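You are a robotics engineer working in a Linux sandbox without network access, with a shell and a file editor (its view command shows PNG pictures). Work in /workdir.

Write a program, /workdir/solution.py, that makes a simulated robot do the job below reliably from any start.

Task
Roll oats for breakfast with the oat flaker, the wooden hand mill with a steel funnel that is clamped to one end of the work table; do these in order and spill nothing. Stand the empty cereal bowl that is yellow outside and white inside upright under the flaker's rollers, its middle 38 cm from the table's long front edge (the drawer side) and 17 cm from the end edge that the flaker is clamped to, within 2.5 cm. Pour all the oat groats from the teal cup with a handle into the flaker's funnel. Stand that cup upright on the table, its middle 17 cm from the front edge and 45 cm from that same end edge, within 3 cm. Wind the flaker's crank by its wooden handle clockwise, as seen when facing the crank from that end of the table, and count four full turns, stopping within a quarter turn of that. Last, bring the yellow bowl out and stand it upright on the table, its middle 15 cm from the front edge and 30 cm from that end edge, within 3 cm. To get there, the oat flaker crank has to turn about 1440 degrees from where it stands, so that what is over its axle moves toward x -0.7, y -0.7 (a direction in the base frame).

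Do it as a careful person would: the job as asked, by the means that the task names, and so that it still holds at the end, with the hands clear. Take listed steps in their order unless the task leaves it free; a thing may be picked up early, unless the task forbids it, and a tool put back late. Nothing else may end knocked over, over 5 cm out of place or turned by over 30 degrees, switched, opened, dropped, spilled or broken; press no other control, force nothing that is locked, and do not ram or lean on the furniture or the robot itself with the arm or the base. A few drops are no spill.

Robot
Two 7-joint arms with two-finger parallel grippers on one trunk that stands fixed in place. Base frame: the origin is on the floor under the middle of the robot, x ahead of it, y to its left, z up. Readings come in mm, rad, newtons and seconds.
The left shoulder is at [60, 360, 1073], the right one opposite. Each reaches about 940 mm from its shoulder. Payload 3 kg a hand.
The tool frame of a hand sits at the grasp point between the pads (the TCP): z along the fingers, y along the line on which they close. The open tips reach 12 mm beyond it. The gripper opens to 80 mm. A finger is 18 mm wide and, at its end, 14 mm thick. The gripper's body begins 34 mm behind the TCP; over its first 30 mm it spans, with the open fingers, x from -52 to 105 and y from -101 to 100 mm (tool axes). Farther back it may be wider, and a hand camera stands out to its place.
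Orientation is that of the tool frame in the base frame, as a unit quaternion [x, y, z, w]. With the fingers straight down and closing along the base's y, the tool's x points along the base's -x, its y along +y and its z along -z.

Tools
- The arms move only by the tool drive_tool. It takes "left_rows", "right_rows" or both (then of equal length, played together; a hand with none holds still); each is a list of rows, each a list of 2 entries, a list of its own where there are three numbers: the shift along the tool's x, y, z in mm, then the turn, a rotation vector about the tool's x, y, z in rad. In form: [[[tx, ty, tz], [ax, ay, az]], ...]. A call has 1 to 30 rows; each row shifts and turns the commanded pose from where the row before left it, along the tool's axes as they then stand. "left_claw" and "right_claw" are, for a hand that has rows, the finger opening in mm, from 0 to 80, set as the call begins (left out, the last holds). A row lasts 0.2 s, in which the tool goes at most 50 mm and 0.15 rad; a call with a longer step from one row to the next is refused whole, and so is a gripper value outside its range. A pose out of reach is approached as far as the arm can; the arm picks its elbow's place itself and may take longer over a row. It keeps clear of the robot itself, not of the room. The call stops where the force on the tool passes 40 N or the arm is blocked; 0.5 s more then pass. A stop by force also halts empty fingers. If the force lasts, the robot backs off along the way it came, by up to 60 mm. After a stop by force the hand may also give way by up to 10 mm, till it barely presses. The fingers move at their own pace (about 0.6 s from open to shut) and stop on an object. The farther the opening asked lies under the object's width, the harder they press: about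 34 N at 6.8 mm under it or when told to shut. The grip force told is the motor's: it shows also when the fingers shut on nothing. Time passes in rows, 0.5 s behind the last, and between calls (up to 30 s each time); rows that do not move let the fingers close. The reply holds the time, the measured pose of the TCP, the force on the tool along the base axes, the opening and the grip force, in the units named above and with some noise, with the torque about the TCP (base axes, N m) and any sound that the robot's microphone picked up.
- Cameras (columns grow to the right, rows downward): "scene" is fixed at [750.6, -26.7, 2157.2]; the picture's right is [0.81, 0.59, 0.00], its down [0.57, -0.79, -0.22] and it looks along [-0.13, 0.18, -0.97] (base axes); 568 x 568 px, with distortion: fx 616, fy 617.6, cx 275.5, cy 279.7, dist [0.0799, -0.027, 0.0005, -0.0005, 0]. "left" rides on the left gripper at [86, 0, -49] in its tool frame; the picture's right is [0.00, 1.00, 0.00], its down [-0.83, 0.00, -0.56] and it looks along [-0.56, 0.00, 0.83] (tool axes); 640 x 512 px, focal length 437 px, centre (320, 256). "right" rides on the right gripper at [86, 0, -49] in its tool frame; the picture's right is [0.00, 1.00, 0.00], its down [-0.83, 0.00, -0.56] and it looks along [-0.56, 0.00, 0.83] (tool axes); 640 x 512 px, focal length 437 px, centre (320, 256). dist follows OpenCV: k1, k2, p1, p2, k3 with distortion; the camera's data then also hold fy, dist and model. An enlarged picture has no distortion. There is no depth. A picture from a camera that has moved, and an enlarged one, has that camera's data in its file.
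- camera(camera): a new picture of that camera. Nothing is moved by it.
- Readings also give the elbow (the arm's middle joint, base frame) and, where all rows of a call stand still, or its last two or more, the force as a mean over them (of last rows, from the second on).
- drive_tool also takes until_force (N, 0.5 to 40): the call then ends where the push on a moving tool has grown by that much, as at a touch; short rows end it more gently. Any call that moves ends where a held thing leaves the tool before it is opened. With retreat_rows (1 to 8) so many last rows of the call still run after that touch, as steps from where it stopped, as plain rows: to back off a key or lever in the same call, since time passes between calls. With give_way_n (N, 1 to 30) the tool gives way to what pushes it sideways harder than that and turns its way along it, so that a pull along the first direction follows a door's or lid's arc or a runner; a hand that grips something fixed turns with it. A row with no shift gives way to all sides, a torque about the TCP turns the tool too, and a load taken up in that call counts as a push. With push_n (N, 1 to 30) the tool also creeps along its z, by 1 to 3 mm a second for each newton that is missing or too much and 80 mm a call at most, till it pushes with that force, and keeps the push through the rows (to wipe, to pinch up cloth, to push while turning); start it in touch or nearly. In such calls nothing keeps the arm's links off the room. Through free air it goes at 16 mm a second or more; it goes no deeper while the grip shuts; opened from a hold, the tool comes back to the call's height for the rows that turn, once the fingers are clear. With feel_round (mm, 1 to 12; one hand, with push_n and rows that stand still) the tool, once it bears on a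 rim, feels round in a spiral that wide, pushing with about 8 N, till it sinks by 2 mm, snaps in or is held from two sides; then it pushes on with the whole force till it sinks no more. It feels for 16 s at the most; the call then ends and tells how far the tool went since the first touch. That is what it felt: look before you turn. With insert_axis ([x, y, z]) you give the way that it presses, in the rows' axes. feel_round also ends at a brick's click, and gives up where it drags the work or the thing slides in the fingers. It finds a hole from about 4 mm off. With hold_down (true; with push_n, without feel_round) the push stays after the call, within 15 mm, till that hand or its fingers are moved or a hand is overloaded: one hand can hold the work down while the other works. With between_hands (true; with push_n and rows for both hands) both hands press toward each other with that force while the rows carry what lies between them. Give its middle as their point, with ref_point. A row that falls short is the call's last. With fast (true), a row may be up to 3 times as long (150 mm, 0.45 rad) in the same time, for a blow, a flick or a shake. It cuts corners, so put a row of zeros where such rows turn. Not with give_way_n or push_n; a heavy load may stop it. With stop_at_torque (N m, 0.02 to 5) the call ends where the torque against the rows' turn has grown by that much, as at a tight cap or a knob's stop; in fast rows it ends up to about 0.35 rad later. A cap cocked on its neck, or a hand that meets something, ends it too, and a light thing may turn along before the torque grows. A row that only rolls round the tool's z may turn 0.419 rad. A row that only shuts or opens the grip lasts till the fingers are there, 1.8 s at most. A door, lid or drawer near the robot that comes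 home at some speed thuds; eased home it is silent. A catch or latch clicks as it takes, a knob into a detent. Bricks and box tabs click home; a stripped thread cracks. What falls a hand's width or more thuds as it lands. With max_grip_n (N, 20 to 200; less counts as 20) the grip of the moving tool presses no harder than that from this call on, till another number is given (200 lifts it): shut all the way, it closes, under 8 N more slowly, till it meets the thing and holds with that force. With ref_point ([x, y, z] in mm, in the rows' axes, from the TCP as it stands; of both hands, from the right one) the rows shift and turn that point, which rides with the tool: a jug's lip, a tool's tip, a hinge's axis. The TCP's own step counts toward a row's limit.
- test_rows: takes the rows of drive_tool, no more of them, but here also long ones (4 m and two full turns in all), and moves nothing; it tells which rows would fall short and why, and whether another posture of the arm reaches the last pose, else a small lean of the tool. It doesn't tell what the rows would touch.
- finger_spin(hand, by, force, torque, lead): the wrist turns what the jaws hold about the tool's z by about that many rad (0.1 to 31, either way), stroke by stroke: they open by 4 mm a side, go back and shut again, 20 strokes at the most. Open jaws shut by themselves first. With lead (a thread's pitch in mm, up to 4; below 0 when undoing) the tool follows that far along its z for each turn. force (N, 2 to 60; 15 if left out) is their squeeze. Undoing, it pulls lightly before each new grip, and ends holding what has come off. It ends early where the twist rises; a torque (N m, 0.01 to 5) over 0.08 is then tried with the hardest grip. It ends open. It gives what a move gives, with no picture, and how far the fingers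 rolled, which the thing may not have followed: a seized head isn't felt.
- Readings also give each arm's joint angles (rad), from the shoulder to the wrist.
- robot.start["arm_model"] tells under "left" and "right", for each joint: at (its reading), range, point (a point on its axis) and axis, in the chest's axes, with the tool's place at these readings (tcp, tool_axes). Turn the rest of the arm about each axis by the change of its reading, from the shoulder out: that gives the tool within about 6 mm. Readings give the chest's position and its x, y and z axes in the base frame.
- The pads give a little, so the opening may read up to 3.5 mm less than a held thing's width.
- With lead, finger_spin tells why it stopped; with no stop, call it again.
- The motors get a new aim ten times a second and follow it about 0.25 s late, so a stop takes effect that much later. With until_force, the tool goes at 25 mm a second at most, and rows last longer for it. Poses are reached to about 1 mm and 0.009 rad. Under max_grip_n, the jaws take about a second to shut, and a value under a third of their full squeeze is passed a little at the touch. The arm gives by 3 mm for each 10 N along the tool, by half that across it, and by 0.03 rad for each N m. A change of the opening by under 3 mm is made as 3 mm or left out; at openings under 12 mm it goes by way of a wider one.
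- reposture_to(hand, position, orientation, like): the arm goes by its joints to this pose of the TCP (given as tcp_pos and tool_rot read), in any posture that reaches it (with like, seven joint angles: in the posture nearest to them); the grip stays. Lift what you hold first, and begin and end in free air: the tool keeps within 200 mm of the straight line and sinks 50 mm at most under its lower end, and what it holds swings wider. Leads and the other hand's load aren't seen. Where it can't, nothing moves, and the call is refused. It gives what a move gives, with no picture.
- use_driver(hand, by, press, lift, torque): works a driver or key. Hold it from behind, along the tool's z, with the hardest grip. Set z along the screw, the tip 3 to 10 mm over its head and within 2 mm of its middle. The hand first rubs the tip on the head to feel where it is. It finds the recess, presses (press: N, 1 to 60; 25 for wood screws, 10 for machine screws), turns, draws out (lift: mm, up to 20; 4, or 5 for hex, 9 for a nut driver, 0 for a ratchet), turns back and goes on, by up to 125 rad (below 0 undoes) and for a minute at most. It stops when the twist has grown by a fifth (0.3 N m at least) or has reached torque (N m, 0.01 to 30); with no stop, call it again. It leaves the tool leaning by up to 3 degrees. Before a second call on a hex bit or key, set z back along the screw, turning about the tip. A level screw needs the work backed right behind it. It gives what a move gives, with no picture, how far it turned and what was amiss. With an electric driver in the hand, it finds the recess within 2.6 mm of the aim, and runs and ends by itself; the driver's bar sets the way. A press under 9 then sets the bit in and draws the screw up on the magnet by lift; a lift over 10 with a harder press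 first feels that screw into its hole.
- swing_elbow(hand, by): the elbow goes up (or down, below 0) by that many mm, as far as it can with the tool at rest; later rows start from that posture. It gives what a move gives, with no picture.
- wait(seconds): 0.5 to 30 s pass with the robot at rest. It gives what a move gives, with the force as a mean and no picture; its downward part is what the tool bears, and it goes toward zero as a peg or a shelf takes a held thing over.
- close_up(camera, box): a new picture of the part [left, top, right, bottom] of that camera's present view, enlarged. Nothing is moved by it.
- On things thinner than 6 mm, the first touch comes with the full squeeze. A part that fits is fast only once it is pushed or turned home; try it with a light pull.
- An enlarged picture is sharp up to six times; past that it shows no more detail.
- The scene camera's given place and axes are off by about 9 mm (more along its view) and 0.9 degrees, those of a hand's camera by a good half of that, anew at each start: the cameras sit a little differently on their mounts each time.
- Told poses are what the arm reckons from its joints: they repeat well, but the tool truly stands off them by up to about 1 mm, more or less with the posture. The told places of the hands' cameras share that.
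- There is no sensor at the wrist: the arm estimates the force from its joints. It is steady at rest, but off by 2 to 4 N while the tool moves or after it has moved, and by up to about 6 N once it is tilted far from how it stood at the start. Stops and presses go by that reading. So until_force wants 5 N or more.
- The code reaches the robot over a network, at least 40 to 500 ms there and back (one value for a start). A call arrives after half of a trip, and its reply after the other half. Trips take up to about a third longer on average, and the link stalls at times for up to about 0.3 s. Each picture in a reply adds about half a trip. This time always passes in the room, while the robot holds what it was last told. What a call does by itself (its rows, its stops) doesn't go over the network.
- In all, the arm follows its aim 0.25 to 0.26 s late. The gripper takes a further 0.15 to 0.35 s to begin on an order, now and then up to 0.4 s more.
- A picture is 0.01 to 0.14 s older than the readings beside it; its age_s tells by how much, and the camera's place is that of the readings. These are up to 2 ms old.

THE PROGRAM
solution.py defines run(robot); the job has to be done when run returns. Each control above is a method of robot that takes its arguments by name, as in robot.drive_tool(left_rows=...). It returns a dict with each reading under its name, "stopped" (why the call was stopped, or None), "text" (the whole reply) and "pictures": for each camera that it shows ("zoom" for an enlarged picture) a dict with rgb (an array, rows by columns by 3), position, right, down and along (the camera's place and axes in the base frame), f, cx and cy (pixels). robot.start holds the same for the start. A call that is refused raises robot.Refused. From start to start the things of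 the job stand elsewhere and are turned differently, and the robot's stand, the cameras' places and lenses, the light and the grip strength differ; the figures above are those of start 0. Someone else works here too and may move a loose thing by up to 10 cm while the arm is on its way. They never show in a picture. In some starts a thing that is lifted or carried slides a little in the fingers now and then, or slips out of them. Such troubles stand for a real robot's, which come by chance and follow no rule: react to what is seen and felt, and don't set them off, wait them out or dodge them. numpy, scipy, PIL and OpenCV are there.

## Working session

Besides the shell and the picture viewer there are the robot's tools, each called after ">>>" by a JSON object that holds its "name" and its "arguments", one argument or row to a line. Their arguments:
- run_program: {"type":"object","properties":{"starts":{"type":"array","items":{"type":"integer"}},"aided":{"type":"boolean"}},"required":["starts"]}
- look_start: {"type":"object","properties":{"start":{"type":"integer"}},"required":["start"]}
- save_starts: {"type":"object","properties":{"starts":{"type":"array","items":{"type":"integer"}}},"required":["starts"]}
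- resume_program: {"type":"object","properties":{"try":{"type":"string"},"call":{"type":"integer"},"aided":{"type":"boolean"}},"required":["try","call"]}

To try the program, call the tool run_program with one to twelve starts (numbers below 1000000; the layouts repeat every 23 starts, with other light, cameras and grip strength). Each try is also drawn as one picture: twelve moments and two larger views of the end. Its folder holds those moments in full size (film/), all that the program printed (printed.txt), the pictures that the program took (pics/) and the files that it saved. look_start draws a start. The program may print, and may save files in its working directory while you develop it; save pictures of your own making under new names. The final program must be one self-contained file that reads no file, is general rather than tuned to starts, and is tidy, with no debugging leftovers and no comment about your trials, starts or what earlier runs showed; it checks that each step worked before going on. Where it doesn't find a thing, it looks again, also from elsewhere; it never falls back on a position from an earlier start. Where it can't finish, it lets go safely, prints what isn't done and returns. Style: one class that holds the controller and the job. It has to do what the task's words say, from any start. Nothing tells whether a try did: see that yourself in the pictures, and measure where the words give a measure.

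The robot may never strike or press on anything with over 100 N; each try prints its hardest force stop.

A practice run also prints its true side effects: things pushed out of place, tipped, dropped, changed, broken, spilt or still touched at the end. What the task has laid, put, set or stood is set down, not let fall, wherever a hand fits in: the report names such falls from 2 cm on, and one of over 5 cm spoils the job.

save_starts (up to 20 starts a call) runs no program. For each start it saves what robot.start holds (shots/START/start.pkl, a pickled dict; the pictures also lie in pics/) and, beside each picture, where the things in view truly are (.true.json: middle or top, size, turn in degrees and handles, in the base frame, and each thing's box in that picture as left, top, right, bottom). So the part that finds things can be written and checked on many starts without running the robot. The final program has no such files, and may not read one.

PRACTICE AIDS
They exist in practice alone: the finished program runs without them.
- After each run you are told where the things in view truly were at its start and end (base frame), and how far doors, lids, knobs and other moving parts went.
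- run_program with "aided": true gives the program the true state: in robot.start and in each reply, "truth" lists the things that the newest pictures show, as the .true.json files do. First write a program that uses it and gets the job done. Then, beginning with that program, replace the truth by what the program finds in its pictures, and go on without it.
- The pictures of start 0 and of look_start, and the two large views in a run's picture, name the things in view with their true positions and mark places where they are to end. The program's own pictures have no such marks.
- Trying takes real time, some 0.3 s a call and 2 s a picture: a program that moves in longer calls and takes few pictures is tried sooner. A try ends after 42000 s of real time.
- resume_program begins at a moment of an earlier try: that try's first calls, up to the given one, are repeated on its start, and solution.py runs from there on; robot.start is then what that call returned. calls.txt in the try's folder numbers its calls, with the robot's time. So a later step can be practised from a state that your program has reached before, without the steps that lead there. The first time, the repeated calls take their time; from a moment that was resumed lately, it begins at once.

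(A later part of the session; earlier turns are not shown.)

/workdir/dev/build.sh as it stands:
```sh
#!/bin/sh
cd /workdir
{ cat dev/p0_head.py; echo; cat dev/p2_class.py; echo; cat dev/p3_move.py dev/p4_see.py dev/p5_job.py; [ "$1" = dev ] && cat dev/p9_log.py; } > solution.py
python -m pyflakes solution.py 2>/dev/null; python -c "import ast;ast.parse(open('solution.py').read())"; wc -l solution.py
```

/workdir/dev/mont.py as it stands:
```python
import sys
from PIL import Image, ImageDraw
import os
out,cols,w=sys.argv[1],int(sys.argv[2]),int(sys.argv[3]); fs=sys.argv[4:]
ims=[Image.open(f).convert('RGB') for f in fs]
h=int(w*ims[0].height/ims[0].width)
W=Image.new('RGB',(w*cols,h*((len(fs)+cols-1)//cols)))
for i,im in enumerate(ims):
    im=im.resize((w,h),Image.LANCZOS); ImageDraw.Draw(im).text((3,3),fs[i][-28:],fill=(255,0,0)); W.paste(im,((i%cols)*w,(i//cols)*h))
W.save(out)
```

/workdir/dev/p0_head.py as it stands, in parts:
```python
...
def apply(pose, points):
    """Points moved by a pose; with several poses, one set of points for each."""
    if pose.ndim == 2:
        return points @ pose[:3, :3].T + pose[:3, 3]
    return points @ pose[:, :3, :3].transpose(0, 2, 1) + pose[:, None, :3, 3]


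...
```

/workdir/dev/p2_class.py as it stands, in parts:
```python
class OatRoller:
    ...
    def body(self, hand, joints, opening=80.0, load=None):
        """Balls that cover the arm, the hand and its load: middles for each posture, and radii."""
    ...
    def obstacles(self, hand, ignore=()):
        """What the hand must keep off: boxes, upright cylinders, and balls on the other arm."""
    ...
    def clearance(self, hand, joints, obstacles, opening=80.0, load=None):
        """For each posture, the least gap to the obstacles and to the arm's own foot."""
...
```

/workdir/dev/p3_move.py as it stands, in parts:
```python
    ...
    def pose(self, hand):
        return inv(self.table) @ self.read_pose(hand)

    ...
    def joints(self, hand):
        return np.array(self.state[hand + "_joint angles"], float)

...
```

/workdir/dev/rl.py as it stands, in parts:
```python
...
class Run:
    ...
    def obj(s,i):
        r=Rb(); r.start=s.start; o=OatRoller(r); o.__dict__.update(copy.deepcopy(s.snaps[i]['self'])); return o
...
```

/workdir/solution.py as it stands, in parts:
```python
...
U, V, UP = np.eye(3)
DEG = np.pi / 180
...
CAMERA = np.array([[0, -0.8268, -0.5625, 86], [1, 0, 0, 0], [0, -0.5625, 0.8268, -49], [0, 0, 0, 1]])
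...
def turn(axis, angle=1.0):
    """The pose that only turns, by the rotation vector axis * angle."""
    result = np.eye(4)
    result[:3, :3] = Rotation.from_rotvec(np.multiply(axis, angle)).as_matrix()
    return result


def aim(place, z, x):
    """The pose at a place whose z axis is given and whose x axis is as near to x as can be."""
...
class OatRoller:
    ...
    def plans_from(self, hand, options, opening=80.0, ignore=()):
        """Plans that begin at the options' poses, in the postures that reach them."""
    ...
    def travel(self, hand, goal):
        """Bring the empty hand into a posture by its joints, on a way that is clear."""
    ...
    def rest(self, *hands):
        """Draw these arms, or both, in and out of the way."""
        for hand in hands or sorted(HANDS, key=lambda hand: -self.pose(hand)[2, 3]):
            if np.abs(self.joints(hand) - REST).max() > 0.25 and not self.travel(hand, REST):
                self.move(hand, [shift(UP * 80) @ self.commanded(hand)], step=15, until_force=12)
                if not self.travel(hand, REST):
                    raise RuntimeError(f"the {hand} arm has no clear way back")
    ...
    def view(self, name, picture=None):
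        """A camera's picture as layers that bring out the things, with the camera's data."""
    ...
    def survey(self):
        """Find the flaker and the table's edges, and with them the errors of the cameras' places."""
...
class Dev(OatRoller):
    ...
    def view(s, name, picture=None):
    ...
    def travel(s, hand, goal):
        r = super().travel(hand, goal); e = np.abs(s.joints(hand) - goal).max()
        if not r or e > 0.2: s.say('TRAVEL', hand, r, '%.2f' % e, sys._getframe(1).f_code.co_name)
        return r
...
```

>>> {"name": "run_program", "arguments": {
  "starts": [0,3,4,5,6,7,8,9,10,11,14,15],
  "aided": true
}}

```text
start 0: the program ran to its end; ended at 472 s after 251 calls; force stops 0; side effects: none; picture: runs/010_start0/film.png
truly, at the start (base frame, mm): cereal bowl middle [597.0, 35.0, 930.0], turned 152.0 degrees; work table top [1365.0, -332.0, 900.0], turned -45.0 degrees; groat scoop middle [715.0, -176.0, 935.0], turned -135.0 degrees; oat flaker hopper middle [750.0, 283.0, 1171.0], turned -135.0 degrees; oat flaker crank middle [652.0, 379.0, 1014.0], turned to 0.0 degrees (shut 0.0, open 360.0)
truly, at the end (base frame, mm): cereal bowl middle [735.0, -50.0, 930.0], turned -148.0 degrees; groat scoop middle [867.0, -144.0, 935.0], turned 140.0 degrees; oat flaker hopper middle [750.0, 283.0, 1171.0], turned -135.0 degrees; oat flaker crank middle [652.0, 379.0, 1014.0], turned to 1440.6 degrees (shut 0.0, open 360.0)
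truly, parts that move: oat flaker crank turns from 0 (shut) to 360 (open) degrees: 0 at the start, 0 to 1440.6 on the way, 1440.6 at the end; left work table drawer slides from 0 (shut) to 429 (open) mm: 0 at the start, 0 to 0 on the way, 0 at the end
Done: the oats are rolled, and the cup and the bowl stand at their places.

start 3: the program ran to its end; ended at 457 s after 245 calls; force stops 0; side effects: none; picture: runs/010_start3/film.png
truly, at the start (base frame, mm): cereal bowl middle [415.0, -46.0, 930.0], turned -126.0 degrees; work table top [1188.0, -509.0, 900.0], turned -45.0 degrees; groat scoop middle [473.0, -222.0, 935.0], turned -135.0 degrees; oat flaker hopper middle [573.0, 106.0, 1171.0], turned -135.0 degrees; oat flaker crank middle [475.0, 202.0, 1014.0], turned to 0.0 degrees (shut 0.0, open 360.0)
truly, at the end (base frame, mm): cereal bowl middle [553.0, -224.0, 930.0], turned 176.0 degrees; work table top [1188.0, -509.0, 900.0], turned -45.0 degrees; groat scoop middle [683.0, -310.0, 935.0], turned -128.0 degrees; oat flaker hopper middle [573.0, 106.0, 1171.0], turned -135.0 degrees; oat flaker crank middle [476.0, 203.0, 1014.0], turned to 1441.1 degrees (shut 0.0, open 360.0)
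truly, parts that move: oat flaker crank turns from 0 (shut) to 360 (open) degrees: 0 at the start, 0 to 1441.1 on the way, 1441.1 at the end; left work table drawer slides from 0 (shut) to 429 (open) mm: 0 at the start, 0 to 0 on the way, 0 at the end
Done: the oats are rolled, and the cup and the bowl stand at their places.

start 4: the program ran to its end; ended at 531 s after 272 calls; force stops 0; side effects: none; picture: runs/010_start4/film.png
truly, at the start (base frame, mm): cereal bowl middle [680.0, -88.0, 930.0], turned 132.0 degrees; work table top [1400.0, -509.0, 900.0], turned -45.0 degrees; groat scoop middle [845.0, -359.0, 935.0], turned -135.0 degrees; oat flaker hopper middle [785.0, 106.0, 1171.0], turned -135.0 degrees; oat flaker crank middle [687.0, 202.0, 1014.0], turned to 0.0 degrees (shut 0.0, open 360.0)
truly, at the end (base frame, mm): cereal bowl middle [759.0, -222.0, 930.0], turned 107.0 degrees; groat scoop middle [900.0, -321.0, 935.0], turned 173.0 degrees; oat flaker hopper middle [785.0, 106.0, 1171.0], turned -135.0 degrees; oat flaker crank middle [687.0, 203.0, 1014.0], turned to 1440.6 degrees (shut 0.0, open 360.0)
truly, parts that move: oat flaker crank turns from 0 (shut) to 360 (open) degrees: 0 at the start, 0 to 1440.6 on the way, 1440.6 at the end; left work table drawer slides from 0 (shut) to 429 (open) mm: 0 at the start, 0 to 0 on the way, 0 at the end
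Done: the oats are rolled, and the cup and the bowl stand at their places.

start 5: the program ran to its end; ended at 512 s after 250 calls; force stops 0; side effects: none; picture: runs/010_start5/film.png
truly, at the start (base frame, mm): cereal bowl middle [515.0, -126.0, 930.0], turned -24.0 degrees; work table top [1188.0, -509.0, 900.0], turned -45.0 degrees; groat scoop middle [685.0, -322.0, 935.0], turned -135.0 degrees; oat flaker hopper middle [573.0, 106.0, 1171.0], turned -135.0 degrees; oat flaker crank middle [475.0, 202.0, 1014.0], turned to 0.0 degrees (shut 0.0, open 360.0)
truly, at the end (base frame, mm): cereal bowl middle [554.0, -226.0, 930.0], turned -28.0 degrees; work table top [1188.0, -509.0, 900.0], turned -45.0 degrees; groat scoop middle [682.0, -311.0, 935.0], turned -132.0 degrees; oat flaker hopper middle [573.0, 106.0, 1171.0], turned -135.0 degrees; oat flaker crank middle [475.0, 202.0, 1014.0], turned to 1439.8 degrees (shut 0.0, open 360.0)
truly, parts that move: oat flaker crank turns from 0 (shut) to 360 (open) degrees: 0 at the start, -0.1 to 1439.8 on the way, 1439.8 at the end; left work table drawer slides from 0 (shut) to 429 (open) mm: 0 at the start, 0 to 0 on the way, 0 at the end
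Done: the oats are rolled, and the cup and the bowl stand at their places.

start 6: the program ran to its end; ended at 410 s after 216 calls; force stops 0; side effects: none; picture: runs/010_start6/film.png
truly, at the start (base frame, mm): cereal bowl middle [631.0, -146.0, 930.0], turned -45.0 degrees; work table top [1329.0, -509.0, 900.0], turned -45.0 degrees; groat scoop middle [763.0, -307.0, 935.0], turned -135.0 degrees; oat flaker hopper middle [714.0, 106.0, 1171.0], turned -135.0 degrees; oat flaker crank middle [616.0, 202.0, 1014.0], turned to 0.0 degrees (shut 0.0, open 360.0)
truly, at the end (base frame, mm): cereal bowl middle [692.0, -229.0, 930.0], turned -52.0 degrees; groat scoop middle [820.0, -311.0, 935.0], turned -134.0 degrees; oat flaker hopper middle [714.0, 106.0, 1171.0], turned -135.0 degrees; oat flaker crank middle [617.0, 203.0, 1014.0], turned to 1440.5 degrees (shut 0.0, open 360.0)
truly, parts that move: oat flaker crank turns from 0 (shut) to 360 (open) degrees: 0 at the start, 0 to 1440.5 on the way, 1440.5 at the end; left work table drawer slides from 0 (shut) to 429 (open) mm: 0 at the start, 0 to 0 on the way, 0 at the end
Done: the oats are rolled, and the cup and the bowl stand at their places.

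start 7: the program ran to its end; ended at 96 s after 62 calls; force stops 0; side effects: none; picture: runs/010_start7/film.png
truly, at the start (base frame, mm): cereal bowl middle [535.0, -119.0, 930.0], turned 131.0 degrees; work table top [1188.0, -438.0, 900.0], turned -45.0 degrees; groat scoop middle [771.0, -329.0, 935.0], turned -135.0 degrees; oat flaker hopper middle [573.0, 177.0, 1171.0], turned -135.0 degrees; oat flaker crank middle [475.0, 273.0, 1014.0], turned to 0.0 degrees (shut 0.0, open 360.0)
truly, at the end (base frame, mm): cereal bowl middle [535.0, -119.0, 930.0], turned 131.0 degrees; groat scoop middle [771.0, -329.0, 935.0], turned -135.0 degrees; oat flaker hopper middle [573.0, 177.0, 1171.0], turned -135.0 degrees; oat flaker crank middle [475.0, 273.0, 1014.0], turned to 0.0 degrees (shut 0.0, open 360.0)
truly, parts that move: oat flaker crank turns from 0 (shut) to 360 (open) degrees: 0 at the start, 0 to 0 on the way, 0 at the end; left work table drawer slides from 0 (shut) to 429 (open) mm: 0 at the start, 0 to 0 on the way, 0 at the end
Stopped: the bowl could not be brought to its place. Not done: standing the bowl under the rollers; pouring the groats into the funnel; standing the cup at its place; winding the crank; bringing the bowl out.

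start 8: the program ran to its end; ended at 407 s after 215 calls; force stops 0; side effects: none; picture: runs/010_start8/film.png
truly, at the start (base frame, mm): cereal bowl middle [433.0, -36.0, 930.0], turned -60.0 degrees; work table top [1188.0, -438.0, 900.0], turned -45.0 degrees; groat scoop middle [586.0, -131.0, 935.0], turned -135.0 degrees; oat flaker hopper middle [573.0, 177.0, 1171.0], turned -135.0 degrees; oat flaker crank middle [475.0, 273.0, 1014.0], turned to 0.0 degrees (shut 0.0, open 360.0)
truly, at the end (base frame, mm): cereal bowl middle [552.0, -154.0, 930.0], turned -87.0 degrees; groat scoop middle [678.0, -238.0, 935.0], turned -112.0 degrees; oat flaker hopper middle [573.0, 177.0, 1171.0], turned -135.0 degrees; oat flaker crank middle [475.0, 273.0, 1014.0], turned to 1440.0 degrees (shut 0.0, open 360.0)
truly, parts that move: oat flaker crank turns from 0 (shut) to 360 (open) degrees: 0 at the start, 0 to 1440 on the way, 1440 at the end; left work table drawer slides from 0 (shut) to 429 (open) mm: 0 at the start, 0 to 0 on the way, 0 at the end
Done: the oats are rolled, and the cup and the bowl stand at their places.

start 9: the program ran to its end; ended at 103 s after 62 calls; force stops 0; side effects: none; picture: runs/010_start9/film.png
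truly, at the start (base frame, mm): cereal bowl middle [377.0, -23.0, 930.0], turned -135.0 degrees; work table top [1188.0, -438.0, 900.0], turned -45.0 degrees; groat scoop middle [587.0, -70.0, 935.0], turned -135.0 degrees; oat flaker hopper middle [573.0, 177.0, 1171.0], turned -135.0 degrees; oat flaker crank middle [475.0, 273.0, 1014.0], turned to 0.0 degrees (shut 0.0, open 360.0)
truly, at the end (base frame, mm): cereal bowl middle [377.0, -23.0, 930.0], turned -135.0 degrees; groat scoop middle [587.0, -70.0, 935.0], turned -135.0 degrees; oat flaker hopper middle [573.0, 177.0, 1171.0], turned -135.0 degrees; oat flaker crank middle [475.0, 273.0, 1014.0], turned to 0.0 degrees (shut 0.0, open 360.0)
truly, parts that move: oat flaker crank turns from 0 (shut) to 360 (open) degrees: 0 at the start, 0 to 0 on the way, 0 at the end; left work table drawer slides from 0 (shut) to 429 (open) mm: 0 at the start, 0 to 0 on the way, 0 at the end
Stopped: the bowl could not be brought to its place. Not done: standing the bowl under the rollers; pouring the groats into the funnel; standing the cup at its place; winding the crank; bringing the bowl out.

start 10: the program ran to its end; ended at 507 s after 268 calls; force stops 0; side effects: none; picture: runs/010_start10/film.png
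truly, at the start (base frame, mm): cereal bowl middle [610.0, -144.0, 930.0], turned -58.0 degrees; work table top [1400.0, -509.0, 900.0], turned -45.0 degrees; groat scoop middle [956.0, -377.0, 935.0], turned -135.0 degrees; oat flaker hopper middle [785.0, 106.0, 1171.0], turned -135.0 degrees; oat flaker crank middle [687.0, 202.0, 1014.0], turned to 0.0 degrees (shut 0.0, open 360.0)
truly, at the end (base frame, mm): cereal bowl middle [760.0, -229.0, 930.0], turned -60.0 degrees; groat scoop middle [902.0, -308.0, 935.0], turned -148.0 degrees; oat flaker hopper middle [785.0, 106.0, 1171.0], turned -135.0 degrees; oat flaker crank middle [688.0, 203.0, 1014.0], turned to 1441.0 degrees (shut 0.0, open 360.0)
truly, parts that move: oat flaker crank turns from 0 (shut) to 360 (open) degrees: 0 at the start, 0 to 1441 on the way, 1441 at the end; left work table drawer slides from 0 (shut) to 429 (open) mm: 0 at the start, 0 to 0 on the way, 0 at the end
Done: the oats are rolled, and the cup and the bowl stand at their places.

start 11: the program ran to its end; ended at 394 s after 217 calls; force stops 0; side effects: none; picture: runs/010_start11/film.png
truly, at the start (base frame, mm): cereal bowl middle [505.0, -85.0, 930.0], turned 26.0 degrees; work table top [1259.0, -509.0, 900.0], turned -45.0 degrees; groat scoop middle [751.0, -162.0, 935.0], turned -135.0 degrees; oat flaker hopper middle [643.0, 106.0, 1171.0], turned -135.0 degrees; oat flaker crank middle [546.0, 202.0, 1014.0], turned to 0.0 degrees (shut 0.0, open 360.0)
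truly, at the end (base frame, mm): cereal bowl middle [621.0, -230.0, 930.0], turned -7.0 degrees; work table top [1259.0, -509.0, 900.0], turned -45.0 degrees; groat scoop middle [753.0, -310.0, 935.0], turned -147.0 degrees; oat flaker hopper middle [643.0, 106.0, 1171.0], turned -135.0 degrees; oat flaker crank middle [545.0, 202.0, 1014.0], turned to 1439.0 degrees (shut 0.0, open 360.0)
truly, parts that move: oat flaker crank turns from 0 (shut) to 360 (open) degrees: 0 at the start, 0 to 1439 on the way, 1439 at the end; left work table drawer slides from 0 (shut) to 429 (open) mm: 0 at the start, 0 to 0 on the way, 0 at the end
Done: the oats are rolled, and the cup and the bowl stand at their places.

start 14: the program ran to its end; ended at 500 s after 252 calls; force stops 0; side effects: none; picture: runs/010_start14/film.png
truly, at the start (base frame, mm): cereal bowl middle [655.0, 109.0, 930.0], turned 153.0 degrees; work table top [1329.0, -297.0, 900.0], turned -45.0 degrees; groat scoop middle [794.0, 17.0, 935.0], turned -135.0 degrees; oat flaker hopper middle [714.0, 318.0, 1171.0], turned -135.0 degrees; oat flaker crank middle [616.0, 415.0, 1014.0], turned to 0.0 degrees (shut 0.0, open 360.0)
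truly, at the end (base frame, mm): cereal bowl middle [696.0, -17.0, 930.0], turned 146.0 degrees; groat scoop middle [831.0, -104.0, 935.0], turned 162.0 degrees; oat flaker hopper middle [714.0, 318.0, 1171.0], turned -135.0 degrees; oat flaker crank middle [616.0, 415.0, 1014.0], turned to 1440.2 degrees (shut 0.0, open 360.0)
truly, parts that move: oat flaker crank turns from 0 (shut) to 360 (open) degrees: 0 at the start, 0 to 1440.2 on the way, 1440.2 at the end; left work table drawer slides from 0 (shut) to 429 (open) mm: 0 at the start, 0 to 0 on the way, 0 at the end
Done: the oats are rolled, and the cup and the bowl stand at their places.

start 15: the program ran to its end; ended at 192 s after 104 calls; force stops 3, the hardest at 45 N; side effects: none; picture: runs/010_start15/film.png
truly, at the start (base frame, mm): cereal bowl middle [337.0, -57.0, 930.0], turned 31.0 degrees; work table top [1117.0, -509.0, 900.0], turned -45.0 degrees; groat scoop middle [589.0, -128.0, 935.0], turned -135.0 degrees; oat flaker hopper middle [502.0, 106.0, 1171.0], turned -135.0 degrees; oat flaker crank middle [404.0, 202.0, 1014.0], turned to 0.0 degrees (shut 0.0, open 360.0)
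truly, at the end (base frame, mm): cereal bowl middle [550.0, 24.0, 930.0], turned -61.0 degrees; groat scoop middle [612.0, -323.0, 935.0], turned 137.0 degrees; oat flaker hopper middle [502.0, 106.0, 1171.0], turned -135.0 degrees; oat flaker crank middle [404.0, 202.0, 1014.0], turned to 0.0 degrees (shut 0.0, open 360.0)
truly, parts that move: oat flaker crank turns from 0 (shut) to 360 (open) degrees: 0 at the start, 0 to 0 on the way, 0 at the end; left work table drawer slides from 0 (shut) to 429 (open) mm: 0 at the start, 0 to 0 on the way, 0 at the end
Stopped: the left arm has no clear way back. Not done: standing the cup at its place; winding the crank; bringing the bowl out.
```

```bash
cd /workdir; for s in 7 9; do echo == $s; cut -c1-200 runs/010_start$s/dev.txt | head -24; done; echo == 15; cut -c1-260 runs/010_start15/dev.txt | grep -v "sight scene"; tail -qn1 runs/010_*/dev.txt
```

```text
== 7
#6 t4 funnel scene [(0.86, [72.0, 292.0]), (0.44, [504.0, 460.0]), (0.32, [384.0, 536.0])]
#10 t10 funnel left [(0.77, [70.0, 426.0]), (0.3, [108.0, 442.0]), (0.2, [82.0, 478.0])]
#16 t18 adjust 5 {'table': 0.9, 'flaker': 0.99, 'hand': 0.97} [233.2 -49.  900.2] -44.80 [ 79.3 398.3   0. ] TABLE ERR [-0.2 -0.1  0.2] 0.20 FLAKER ERR [-2.3 -1.6  0.2]
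#18 t21 adjust 6 {'table': 0.92, 'flaker': 0.98, 'hand': 0.98} [233.1 -48.5 899.4] -44.81 [ 79.9 398.5   0. ] TABLE ERR [-0.6  0.2 -0.6] 0.19 FLAKER ERR [-2.1 -1.  -0.6]
#20 t24 sight scene bowl True 0.75 (261.0,144.5,0.0 h0 t0.0)  TRUE [262.7 163.8  30. ] h-4 t0 ERR [ -2.8 -18.3  -0.8]
#20 t24 sight scene cup True 0.88 (573.0,142.0,0.0 h90 t0.0)  TRUE [578.1 182.2  35. ] h90 t0 ERR [ -6.2 -14.6  -0.6]
#20 t24 plan transfer ('right', 0.63, '(170.0,380.0,0.0 h0 t0.0)') 2s
#23 t31 sight right bowl True 0.91 (262.5,163.5,0.0 h0 t0.0)  TRUE [262.7 163.8  30. ] h-4 t0 ERR [-1.4  0.7 -0.8]
#26 t34 sight scene bowl True 0.75 (261.0,144.5,0.0 h0 t0.0)  TRUE [262.7 163.8  30. ] h-4 t0 ERR [ -2.8 -18.3  -0.8]
#26 t34 sight scene cup True 0.88 (573.0,142.0,0.0 h90 t0.0)  TRUE [578.1 182.2  35. ] h90 t0 ERR [ -6.2 -14.6  -0.6]
#26 t34 plan transfer ('right', 0.63, '(170.0,380.0,0.0 h0 t0.0)') 2s
#29 t41 sight right bowl True 0.90 (263.0,163.5,0.0 h0 t0.0)  TRUE [262.7 163.8  30. ] h-4 t0 ERR [-0.9  0.7 -0.8]
#32 t45 sight scene bowl True 0.74 (261.5,145.0,0.0 h0 t0.0)  TRUE [262.7 163.8  30. ] h-4 t0 ERR [ -2.3 -17.8  -0.8]
#32 t45 sight scene cup True 0.87 (573.0,142.0,0.0 h90 t0.0)  TRUE [578.1 182.2  35. ] h90 t0 ERR [ -6.2 -14.6  -0.6]
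#32 t45 plan transfer ('right', 0.63, '(170.0,380.0,0.0 h0 t0.0)') 3s
#35 t52 sight right bowl True 0.86 (262.5,164.0,0.0 h0 t0.0)  TRUE [262.7 163.8  30. ] h-4 t0 ERR [-1.4  1.2 -0.8]
#38 t55 sight scene bowl True 0.75 (261.0,144.5,0.0 h0 t0.0)  TRUE [262.7 163.8  30. ] h-4 t0 ERR [ -2.8 -18.3  -0.8]
#38 t55 sight scene cup True 0.88 (573.0,142.0,0.0 h90 t0.0)  TRUE [578.1 182.2  35. ] h90 t0 ERR [ -6.2 -14.6  -0.6]
#38 t55 plan transfer ('right', 0.63, '(170.0,380.0,0.0 h0 t0.0)') 3s
#41 t62 sight right bowl True 0.93 (263.0,163.0,0.0 h0 t0.0)  TRUE [262.7 163.8  30. ] h-4 t0 ERR [-0.9  0.2 -0.8]
#44 t65 sight scene bowl True 0.75 (261.0,144.5,0.0 h0 t0.0)  TRUE [262.7 163.8  30. ] h-4 t0 ERR [ -2.8 -18.3  -0.8]
#44 t65 sight scene cup True 0.88 (573.0,142.0,0.0 h90 t0.0)  TRUE [578.1 182.2  35. ] h90 t0 ERR [ -6.2 -14.6  -0.6]
#44 t65 plan transfer ('right', 0.63, '(170.0,380.0,0.0 h0 t0.0)') 3s
#47 t72 sight right bowl True 0.93 (262.5,163.5,0.0 h0 t0.0)  TRUE [262.7 163.8  30. ] h-4 t0 ERR [-1.4  0.7 -0.8]
== 9
#6 t5 funnel scene [(0.75, [80.0, 300.0]), (0.35, [160.0, 536.0]), (0.28, [-200.0, 88.0])]
#10 t12 funnel left [(0.8, [64.0, 414.0]), (0.31, [14.0, 442.0]), (0.16, [64.0, 458.0])]
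#16 t21 adjust 5 {'table': 0.81, 'flaker': 0.84, 'hand': 0.98} [231.8 -49.5 900. ] -45.15 [ 79.4 398.3   0. ] TABLE ERR [-0.8 -1.5  0. ] -0.15 FLAKER ERR [-0.4 -3.4  0. ]
#18 t24 adjust 6 {'table': 0.85, 'flaker': 0.89, 'hand': 0.98} [231.5 -49.3 899.5] -45.15 [ 80.  398.2   0. ] TABLE ERR [-1.2 -1.5 -0.5] -0.15 FLAKER ERR [-0.2 -3.5 -0.5]
#20 t28 sight scene bowl True 0.88 (106.0,119.0,0.0 h0 t0.0)  TRUE [ 83.1 120.   30. ] h90 t0 ERR [22.  -2.7 -0.7]
#20 t28 sight scene cup True 0.99 (283.0,211.0,0.0 h90 t0.0)  TRUE [264.8 235.2  35. ] h90 t0 ERR [17.5 -2.9 -0.5]
#20 t28 plan transfer ('right', 1.86, '(170.0,380.0,0.0 h-60 t0.0)') 2s
#23 t35 sight right bowl True 0.94 (83.0,120.5,0.0 h0 t0.0)  TRUE [ 83.1 120.   30. ] h90 t0 ERR [-1.  -1.2 -0.7]
#26 t38 sight scene bowl True 0.88 (106.0,119.0,0.0 h0 t0.0)  TRUE [ 83.1 120.   30. ] h90 t0 ERR [22.  -2.7 -0.7]
#26 t38 sight scene cup True 0.99 (283.0,211.0,0.0 h90 t0.0)  TRUE [264.8 235.2  35. ] h90 t0 ERR [17.5 -2.9 -0.5]
#26 t38 plan transfer ('right', 1.86, '(170.0,380.0,0.0 h-60 t0.0)') 2s
#29 t45 sight right bowl True 0.95 (83.0,120.5,0.0 h0 t0.0)  TRUE [ 83.1 120.   30. ] h90 t0 ERR [-1.  -1.2 -0.7]
#32 t49 sight scene bowl True 0.88 (106.0,119.0,0.0 h0 t0.0)  TRUE [ 83.1 120.   30. ] h90 t0 ERR [22.  -2.7 -0.7]
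#32 t49 sight scene cup True 0.99 (283.0,211.0,0.0 h90 t0.0)  TRUE [264.8 235.2  35. ] h90 t0 ERR [17.5 -2.9 -0.5]
#32 t49 plan transfer ('right', 1.86, '(170.0,380.0,0.0 h-60 t0.0)') 2s
#35 t56 sight right bowl True 0.95 (83.5,120.5,0.0 h0 t0.0)  TRUE [ 83.1 120.   30. ] h90 t0 ERR [-0.5 -1.2 -0.7]
#38 t60 sight scene bowl True 0.88 (106.0,119.0,0.0 h0 t0.0)  TRUE [ 83.1 120.   30. ] h90 t0 ERR [22.  -2.7 -0.7]
#38 t60 sight scene cup True 0.99 (283.0,211.0,0.0 h90 t0.0)  TRUE [264.8 235.2  35. ] h90 t0 ERR [17.5 -2.9 -0.5]
#38 t60 plan transfer ('right', 1.86, '(170.0,380.0,0.0 h-60 t0.0)') 3s
#41 t67 sight right bowl True 0.95 (83.0,120.5,0.0 h0 t0.0)  TRUE [ 83.1 120.   30. ] h90 t0 ERR [-1.  -1.2 -0.7]
#44 t70 sight scene bowl True 0.88 (106.0,119.0,0.0 h0 t0.0)  TRUE [ 83.1 120.   30. ] h90 t0 ERR [22.  -2.7 -0.7]
#44 t70 sight scene cup True 0.99 (283.0,211.0,0.0 h90 t0.0)  TRUE [264.8 235.2  35. ] h90 t0 ERR [17.5 -2.9 -0.5]
#44 t70 plan transfer ('right', 1.86, '(170.0,380.0,0.0 h-60 t0.0)') 2s
#47 t77 sight right bowl True 0.96 (83.5,120.5,0.0 h0 t0.0)  TRUE [ 83.1 120.   30. ] h90 t0 ERR [-0.5 -1.2 -0.7]
== 15
#6 t4 funnel scene [(0.75, [44.0, 220.0]), (0.29, [120.0, 464.0]), (0.19, [64.0, -20.0])]
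#10 t10 funnel left [(0.88, [98.0, 402.0]), (0.38, [138.0, 364.0])]
#16 t17 adjust 5 {'table': 0.77, 'flaker': 0.84, 'hand': 0.97} [ 162.7 -121.6  900. ] -44.74 [ 78.9 400.7   0. ] TABLE ERR [ 1.3 -0.9 -0. ] 0.26 FLAKER ERR [-1.6  0.1 -0. ]
#18 t20 adjust 6 {'table': 0.84, 'flaker': 0.92, 'hand': 0.97} [ 162.8 -120.6  899.3] -44.82 [ 79.5 400.2   0. ] TABLE ERR [ 0.6 -0.1 -0.7] 0.18 FLAKER ERR [-1.2  0.3 -0.7]
#20 t23 plan transfer ('right', 1.49, '(170.0,380.0,0.0 h-90 t0.0)') 2s
#23 t30 sight right bowl True 1.00 (80.5,167.5,0.0 h0 t0.0)  TRUE [ 78.8 168.1  30. ] h-104 t0 ERR [ 1.7 -0.4 -0.9]
#25 t32 sight right bowl True 0.95 (80.0,167.0,0.0 h0 t0.0)  TRUE [ 78.8 168.1  30. ] h-104 t0 ERR [ 1.3 -0.9 -0.9]
#27 t36 grasp right bowl True 3.4 44.8 [-0.8, 0.4, 3.2]
#30 t38 held bowl 0.81 w3.1 (82.3,166.7,33.1 h-0 t1.0) -> (82.0,166.4,27.2 h-3 t3.8)  TRUE [ 83.1 169.5  61. ] h-108 t4 ERR [-1.1 -1.  -4.8]
#33 t43 held bowl 0.59 w3.2 (170.0,380.1,35.2 h-90 t0.2) -> (168.3,382.3,33.0 h-89 t1.2)  TRUE [170.1 379.5  69. ] h166 t2 ERR [-2.2  2.7 -6.9]
   #35 t46.9 drive_tool stopped in row 11 (right hand): the force on the tool changed by as much as was asked; the commanded pose now lies on the row's line, as far along as the tool got
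#35 t47 move short lower right [-0.3 -0.8  4.2] [-0.1, 0.2, -2.6] w 3.1
#38 t50 sight right bowl True 1.00 (172.5,375.0,0.0 h-90 t0.0)  TRUE [172.2 376.   30. ] h164 t0 ERR [-0.3 -0.5 -0.9]
#42 t54 plan pour ('left', 5.24, '(445.0,161.3,0.0 h60 t0.0)') 10s
#42 t54 plan transfer ('right', 2.61, '(300.0,195.0,0.0 h30 t0.0)') 5s
#45 t83 sight right cup True 0.96 (305.5,270.5,0.0 h90 t0.0)  TRUE [307.2 296.1  35. ] h90 t0 ERR [-2.1 -1.2 -0.7]
#47 t85 sight right cup True 0.99 (307.5,273.0,0.0 h94 t0.0)  TRUE [307.2 296.1  35. ] h90 t0 ERR [-1.7  1.3 -0.7]
#49 t90 grasp right cup True 67.1 45.0 [-2.2, 0.4, 1.8]
#52 t91 held cup 0.78 w67.1 (307.4,272.5,34.9 h94 t0.1) -> (303.8,277.8,26.3 h93 t2.4)  TRUE [307.2 294.6  70. ] h90 t0 ERR [-4.2  6.2 -8.6]
#55 t95 held cup 0.75 w67.1 (300.5,194.9,35.5 h30 t0.1) -> (300.5,194.9,35.5 h30 t0.0)  TRUE [317.8 202.   79. ] h27 t2 ERR [ 2.9  5.6 -9.2]
   #57 t99.7 drive_tool stopped in row 11 (right hand): the force on the tool changed by as much as was asked; the commanded pose now lies on the row's line, as far along as the tool got
#57 t100 move short lower right [0.1 0.2 2.1] [0.3, 0.0, 0.7] w 67.1
#60 t103 sight right cup True 0.97 (295.2,188.5,0.0 h28 t0.0)  TRUE [316.4 200.6  35. ] h27 t0 ERR [-0.6 -0.1 -0.7]
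#62 t106 plan pour ('left', 2.68, '(440.0,170.0,0.0 h0 t0.0)') 12s
#67 t126 sight left cup True 0.96 (297.2,192.5,0.0 h28 t0.0)  TRUE [316.4 200.6  35. ] h27 t0 ERR [ 1.4  3.9 -0.7]
#69 t128 sight left cup True 0.99 (297.2,193.0,0.0 h28 t0.0)  TRUE [316.4 200.6  35. ] h27 t0 ERR [ 1.4  4.4 -0.7]
#71 t133 grasp left cup True 67.8 44.7 [4.4, -0.2, 2.6]
#74 t134 held cup 1.00 w67.8 (297.5,193.1,34.1 h28 t0.2) -> (298.1,194.0,35.1 h25 t0.7)  TRUE [315.7 201.3  70. ] h27 t0 ERR [ 3.3  3.7 -0.4]
#77 t142 held cup 0.78 w67.5 (71.6,355.4,328.2 h40 t0.1) -> (71.0,353.4,332.3 h40 t1.5)  TRUE [ 86.6 366.8 363. ] h42 t1 ERR [1.3 1.2 4.2]
#84 t160 groats 0.000
#85 t165 tip_out True
#87 t165 held cup 0.73 w67.5 (70.9,353.4,333.2 h40 t1.5) -> (71.3,351.3,334.6 h39 t1.3)  TRUE [ 86.6 366.8 364. ] h42 t1 ERR [ 1.5 -0.6  5.3]
#90 t172 held cup 0.92 w67.5 (440.6,169.4,36.4 h-0 t0.2) -> (440.7,166.9,36.7 h1 t2.5)  TRUE [462.8 171.6  66. ] h3 t2 ERR [ 2.3 -1.4  4.3]
   #92 t175.5 drive_tool stopped in row 8 (left hand): the force on the tool changed by as much as was asked; the commanded pose now lies on the row's line, as far along as the tool got
#92 t176 move short lower left [ 0.2 -0.9 16.7] [5.5, -0.6, 0.5] w 67.5
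   #93 t176.8 drive_tool stopped in row 4 (left hand): the force on the tool changed by as much as was asked; the commanded pose now lies on the row's line, as far along as the tool got
#93 t177 move short lower left [ 0.  -0.7 16.5] [5.9, -0.3, 0.8] w 67.5
#96 t181 sight left cup True 1.00 (440.7,174.5,0.0 h4 t0.0)  TRUE [461.4 174.4  35. ] h2 t0 ERR [ 2.8  3.  -0.7]
   #99 t185.3 reposture_to stops so far: 1, the hardest at 45 N | stopped (left hand): the force on the tool passed its limit at 45 N (the readings are from after the stop); the commanded pose is now the measured one
#99 t185 TRAVEL left False 0.73 rest
   #100 t186.4 drive_tool stops so far: 1, the hardest at 45 N | stopped in row 1 (left hand): the force on the tool changed by as much as was asked; the commanded pose now lies on the row's line, as far along as the tool got
#100 t186 MOVE SHORT rest left [ -0.4   0.1 -80. ] [1.2, -1.6, -3.1] w 79.9
   #101 t187.4 reposture_to stops so far: 2, the hardest at 45 N | stopped (left hand): the force on the tool passed its limit at 40 N (the readings are from after the stop); the commanded pose is now the measured one
#101 t187 TRAVEL left False 0.72 rest
   #102 t188.5 reposture_to stops so far: 3, the hardest at 45 N | stopped (left hand): the force on the tool passed its limit at 40 N (the readings are from after the stop); the commanded pose is now the measured one
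#102 t188 TRAVEL left False 0.71 rest
   #103 t189.6 drive_tool stops so far: 3, the hardest at 45 N | stopped in row 1 (left hand): the force on the tool changed by as much as was asked; the commanded pose now lies on the row's line, as far along as the tool got
#103 t190 MOVE SHORT rest left [ -0.1   0.1 -80.1] [0.5, -0.5, -2.6] w 79.9
   #104 t191.7 reposture_to stops so far: 3, the hardest at 45 N
#104 t192 end 599s real
#251 t469 end 1296s real
#268 t504 end 1340s real
#217 t392 end 1086s real
#252 t498 end 1285s real
#104 t192 end 599s real
#245 t454 end 1185s real
#272 t528 end 1407s real
#250 t509 end 1317s real
#216 t408 end 1096s real
#62 t96 end 215s real
#215 t405 end 1099s real
#62 t102 end 222s real
```

```bash
cd /workdir && cat > /tmp/t.py <<'E'
exec(open('/workdir/dev/rl.py').read())
R=Run('010_start15')
np.set_printoptions(precision=2)
o=R.obj(len(R.snaps)-1)
for n,name,k,rep in R.log:
    if 94<=n and 'left_joint angles' in rep:
        o.state=dict(o.state,**rep); j=o.joints('left')
        print(n,name,{a:np.round(b,2) for a,b in k.items() if a in('like',)},j,o.pose('left')[:3,3],o.pose('left')[:3,2],rep['left_wrist_force'],'elbow',apply(inv(o.table),np.array(rep['left_elbow'])),o.clearance('left',j[None],o.obstacles('left')))
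        mid,rad=o.body('left',j[None]); 
        if n==99: print(np.c_[mid[0],rad][:10])
E
python /tmp/t.py; ls runs/010_start15/film; python dev/mont.py /tmp/m.png 3 1500 $(ls runs/010_start15/film/* | tail -6)
```

```text
94 drive_tool {} [ 1.13  0.95 -0.19  1.19 -1.51  0.77 -1.14] [436.55 167.17  58.02] [ 0.74  0.6  -0.31] [4.6, -0.3, 0.3] elbow [-120.61  179.85  291.72] [-0.95]
95 drive_tool {} [ 1.27  0.71 -0.18  1.51 -1.54  0.89 -1.04] [361.9  107.66  87.92] [ 0.74  0.59 -0.31] [4.7, 0.6, 1.3] elbow [-168.06  156.67  359.62] [62.99]
97 reposture_to {'like': array([ 1.26,  0.57, -0.16,  1.51, -1.46,  0.9 , -1.22])} [ 1.25  0.57 -0.15  1.51 -1.46  0.9  -1.22] [361.75 107.09 187.42] [ 0.74  0.59 -0.31] [4.6, 0.1, 0.6] elbow [-192.77  171.6   395.92] [90.8]
98 reposture_to {'like': array([ 0.5 ,  0.13, -0.08,  1.31, -0.73,  1.61, -0.91])} [ 0.5   0.12 -0.08  1.31 -0.72  1.6  -0.91] [ 94.16 604.13 468.42] [-0.17  0.65 -0.74] [2.9, -0.1, -0.5] elbow [-297.75  308.48  476.62] [144.61]
99 reposture_to {'like': array([-0.25, -0.32,  0.  ,  1.11,  0.  ,  2.31, -0.6 ])} [ 0.48  0.1  -0.09  1.3  -0.69  1.64 -0.89] [ 73.47 612.05 476.42] [-0.19  0.62 -0.76] [2.3, -2.0, -1.2] elbow [-304.12  309.21  479.72] [133.26]
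[[-396.    273.17  330.75   85.  ]
 [-380.21  278.02  487.89   85.  ]
 [-304.27  309.38  479.22   85.  ]
 [-313.11  304.88  561.29   75.  ]
 [-231.    338.53  576.27   75.  ]
 [-148.88  372.19  591.26   75.  ]
 [ -66.77  405.84  606.24   75.  ]
 [  56.93  407.07  586.31   62.  ]
 [  33.59  446.98  624.56   62.  ]
 [  10.26  486.88  662.81   62.  ]]
100 drive_tool {} [ 0.48  0.1  -0.09  1.31 -0.7   1.64 -0.89] [ 73.11 612.12 476.42] [-0.19  0.62 -0.76] [1.2, -1.6, -3.1] elbow [-305.32  309.14  479.72] [133.79]
101 reposture_to {'like': array([-0.25, -0.6 ,  0.  ,  1.7 ,  0.  ,  2.  , -0.6 ])} [ 0.47  0.07 -0.1   1.33 -0.67  1.66 -0.88] [ 55.24 615.64 475.72] [-0.21  0.59 -0.78] [0.4, -1.9, 0.5] elbow [-314.65  308.61  482.72] [126.11]
102 reposture_to {'like': array([-0.25, -0.6 ,  0.  ,  1.7 ,  0.  ,  2.  , -0.6 ])} [ 0.46  0.05 -0.11  1.35 -0.65  1.68 -0.87] [ 35.95 621.01 475.52] [-0.23  0.56 -0.8 ] [2.2, -0.3, -2.1] elbow [-321.58  308.49  485.62] [117.22]
103 drive_tool {} [ 0.45  0.05 -0.11  1.35 -0.65  1.68 -0.87] [ 35.81 621.15 475.42] [-0.23  0.56 -0.79] [0.5, -0.5, -2.6] elbow [-323.    308.35  485.82] [116.39]
104 reposture_to {'like': array([-0.25, -0.6 ,  0.  ,  1.7 ,  0.  ,  2.  , -0.6 ])} [-0.26 -0.6   0.01  1.7   0.01  2.   -0.61] [-262.64  517.88  524.92] [ 0.02  0.03 -1.  ] [0.6, 0.9, -0.4] elbow [-467.19  172.55  480.82] [185.06]
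00_0s.png
01_13s.png
02_30s.png
03_43s.png
04_55s.png
05_80s.png
06_95s.png
07_119s.png
08_134s.png
09_153s.png
10_172s.png
11_192s.png
```

View /workdir/runs/010_start15/film.png

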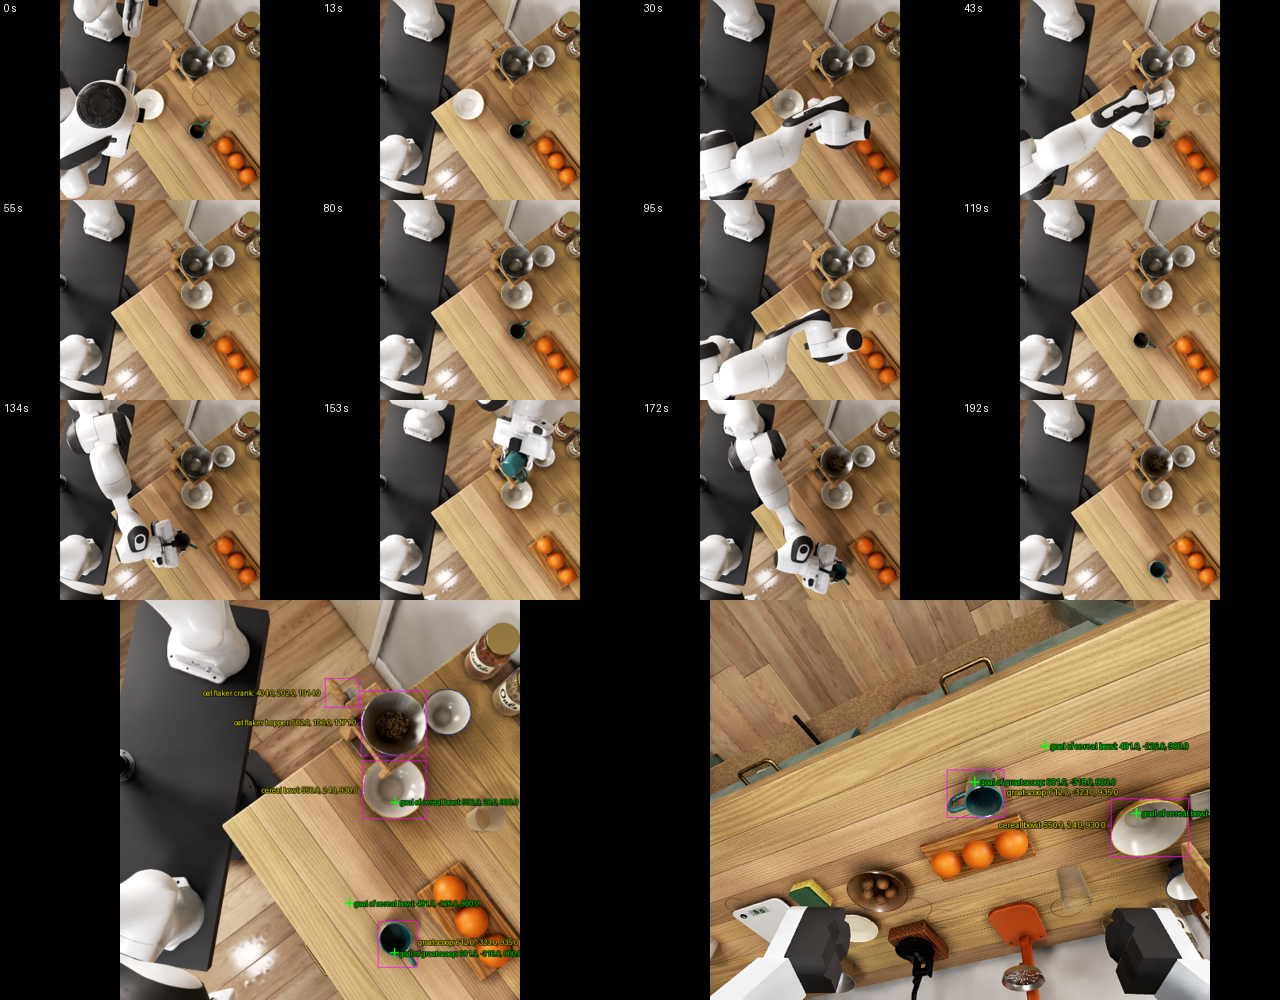

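```bash
cd /workdir && cat > dev/p8_room.py <<'E'

def _run(self):
    self.survey(); self.rest()
    for hand, eye, target in (('left', (-100, 150, 450), (100, 800, 450)), ('left', (150, 100, 600), (100, 800, 500)), ('left', (-300, 450, 500), (300, 750, 500)),
                              ('right', (400, 0, 450), (300, 800, 500)), ('right', (200, -50, 400), (1000, 400, 600))):
        eye, target = np.array(eye, float), np.array(target, float)
        along = (target - eye) / norm(target - eye)
        options = [dict(pose=aim(eye, along, np.cross(along, UP)) @ turn(UP, roll * DEG) @ inv(CAMERA)) for roll in (0,)]
        for plan in self.plans_from(hand, options)[:3]:
            if self.travel(hand, plan['first']):
                self.view(hand); print(hand, eye); break
        if hand == 'left': self.rest()
Dev.run = _run
E
sh dev/build.sh dev; cat dev/p8_room.py >> solution.py
```

```text
1331 solution.py
```

>>> {"name": "run_program", "arguments": {
  "starts": [0],
  "aided": true
}}

```text
start 0: the program ran to its end; ended at 63 s after 48 calls; force stops 0; side effects: none; picture: runs/011_start0/film.png
truly, at the start (base frame, mm): cereal bowl middle [597.0, 35.0, 930.0], turned 152.0 degrees; work table top [1365.0, -332.0, 900.0], turned -45.0 degrees; groat scoop middle [715.0, -176.0, 935.0], turned -135.0 degrees; oat flaker hopper middle [750.0, 283.0, 1171.0], turned -135.0 degrees; oat flaker crank middle [652.0, 379.0, 1014.0], turned to 0.0 degrees (shut 0.0, open 360.0)
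truly, at the end (base frame, mm): cereal bowl middle [597.0, 35.0, 930.0], turned 152.0 degrees; groat scoop middle [715.0, -176.0, 935.0], turned -135.0 degrees; oat flaker hopper middle [750.0, 283.0, 1171.0], turned -135.0 degrees; oat flaker crank middle [652.0, 379.0, 1014.0], turned to 0.0 degrees (shut 0.0, open 360.0)
truly, parts that move: oat flaker crank turns from 0 (shut) to 360 (open) degrees: 0 at the start, 0 to 0 on the way, 0 at the end
right [400.   0. 450.]
right [200. -50. 400.]
```

```bash
cd /workdir && ls runs/011_start0/pics/*.png | tail -4; python dev/mont.py /tmp/m.png 2 1400 $(ls runs/011_start0/pics/*.png | tail -2)
```

```text
runs/011_start0/pics/017_right.png
runs/011_start0/pics/021_left.png
runs/011_start0/pics/048_right.png
runs/011_start0/pics/057_right.png
```

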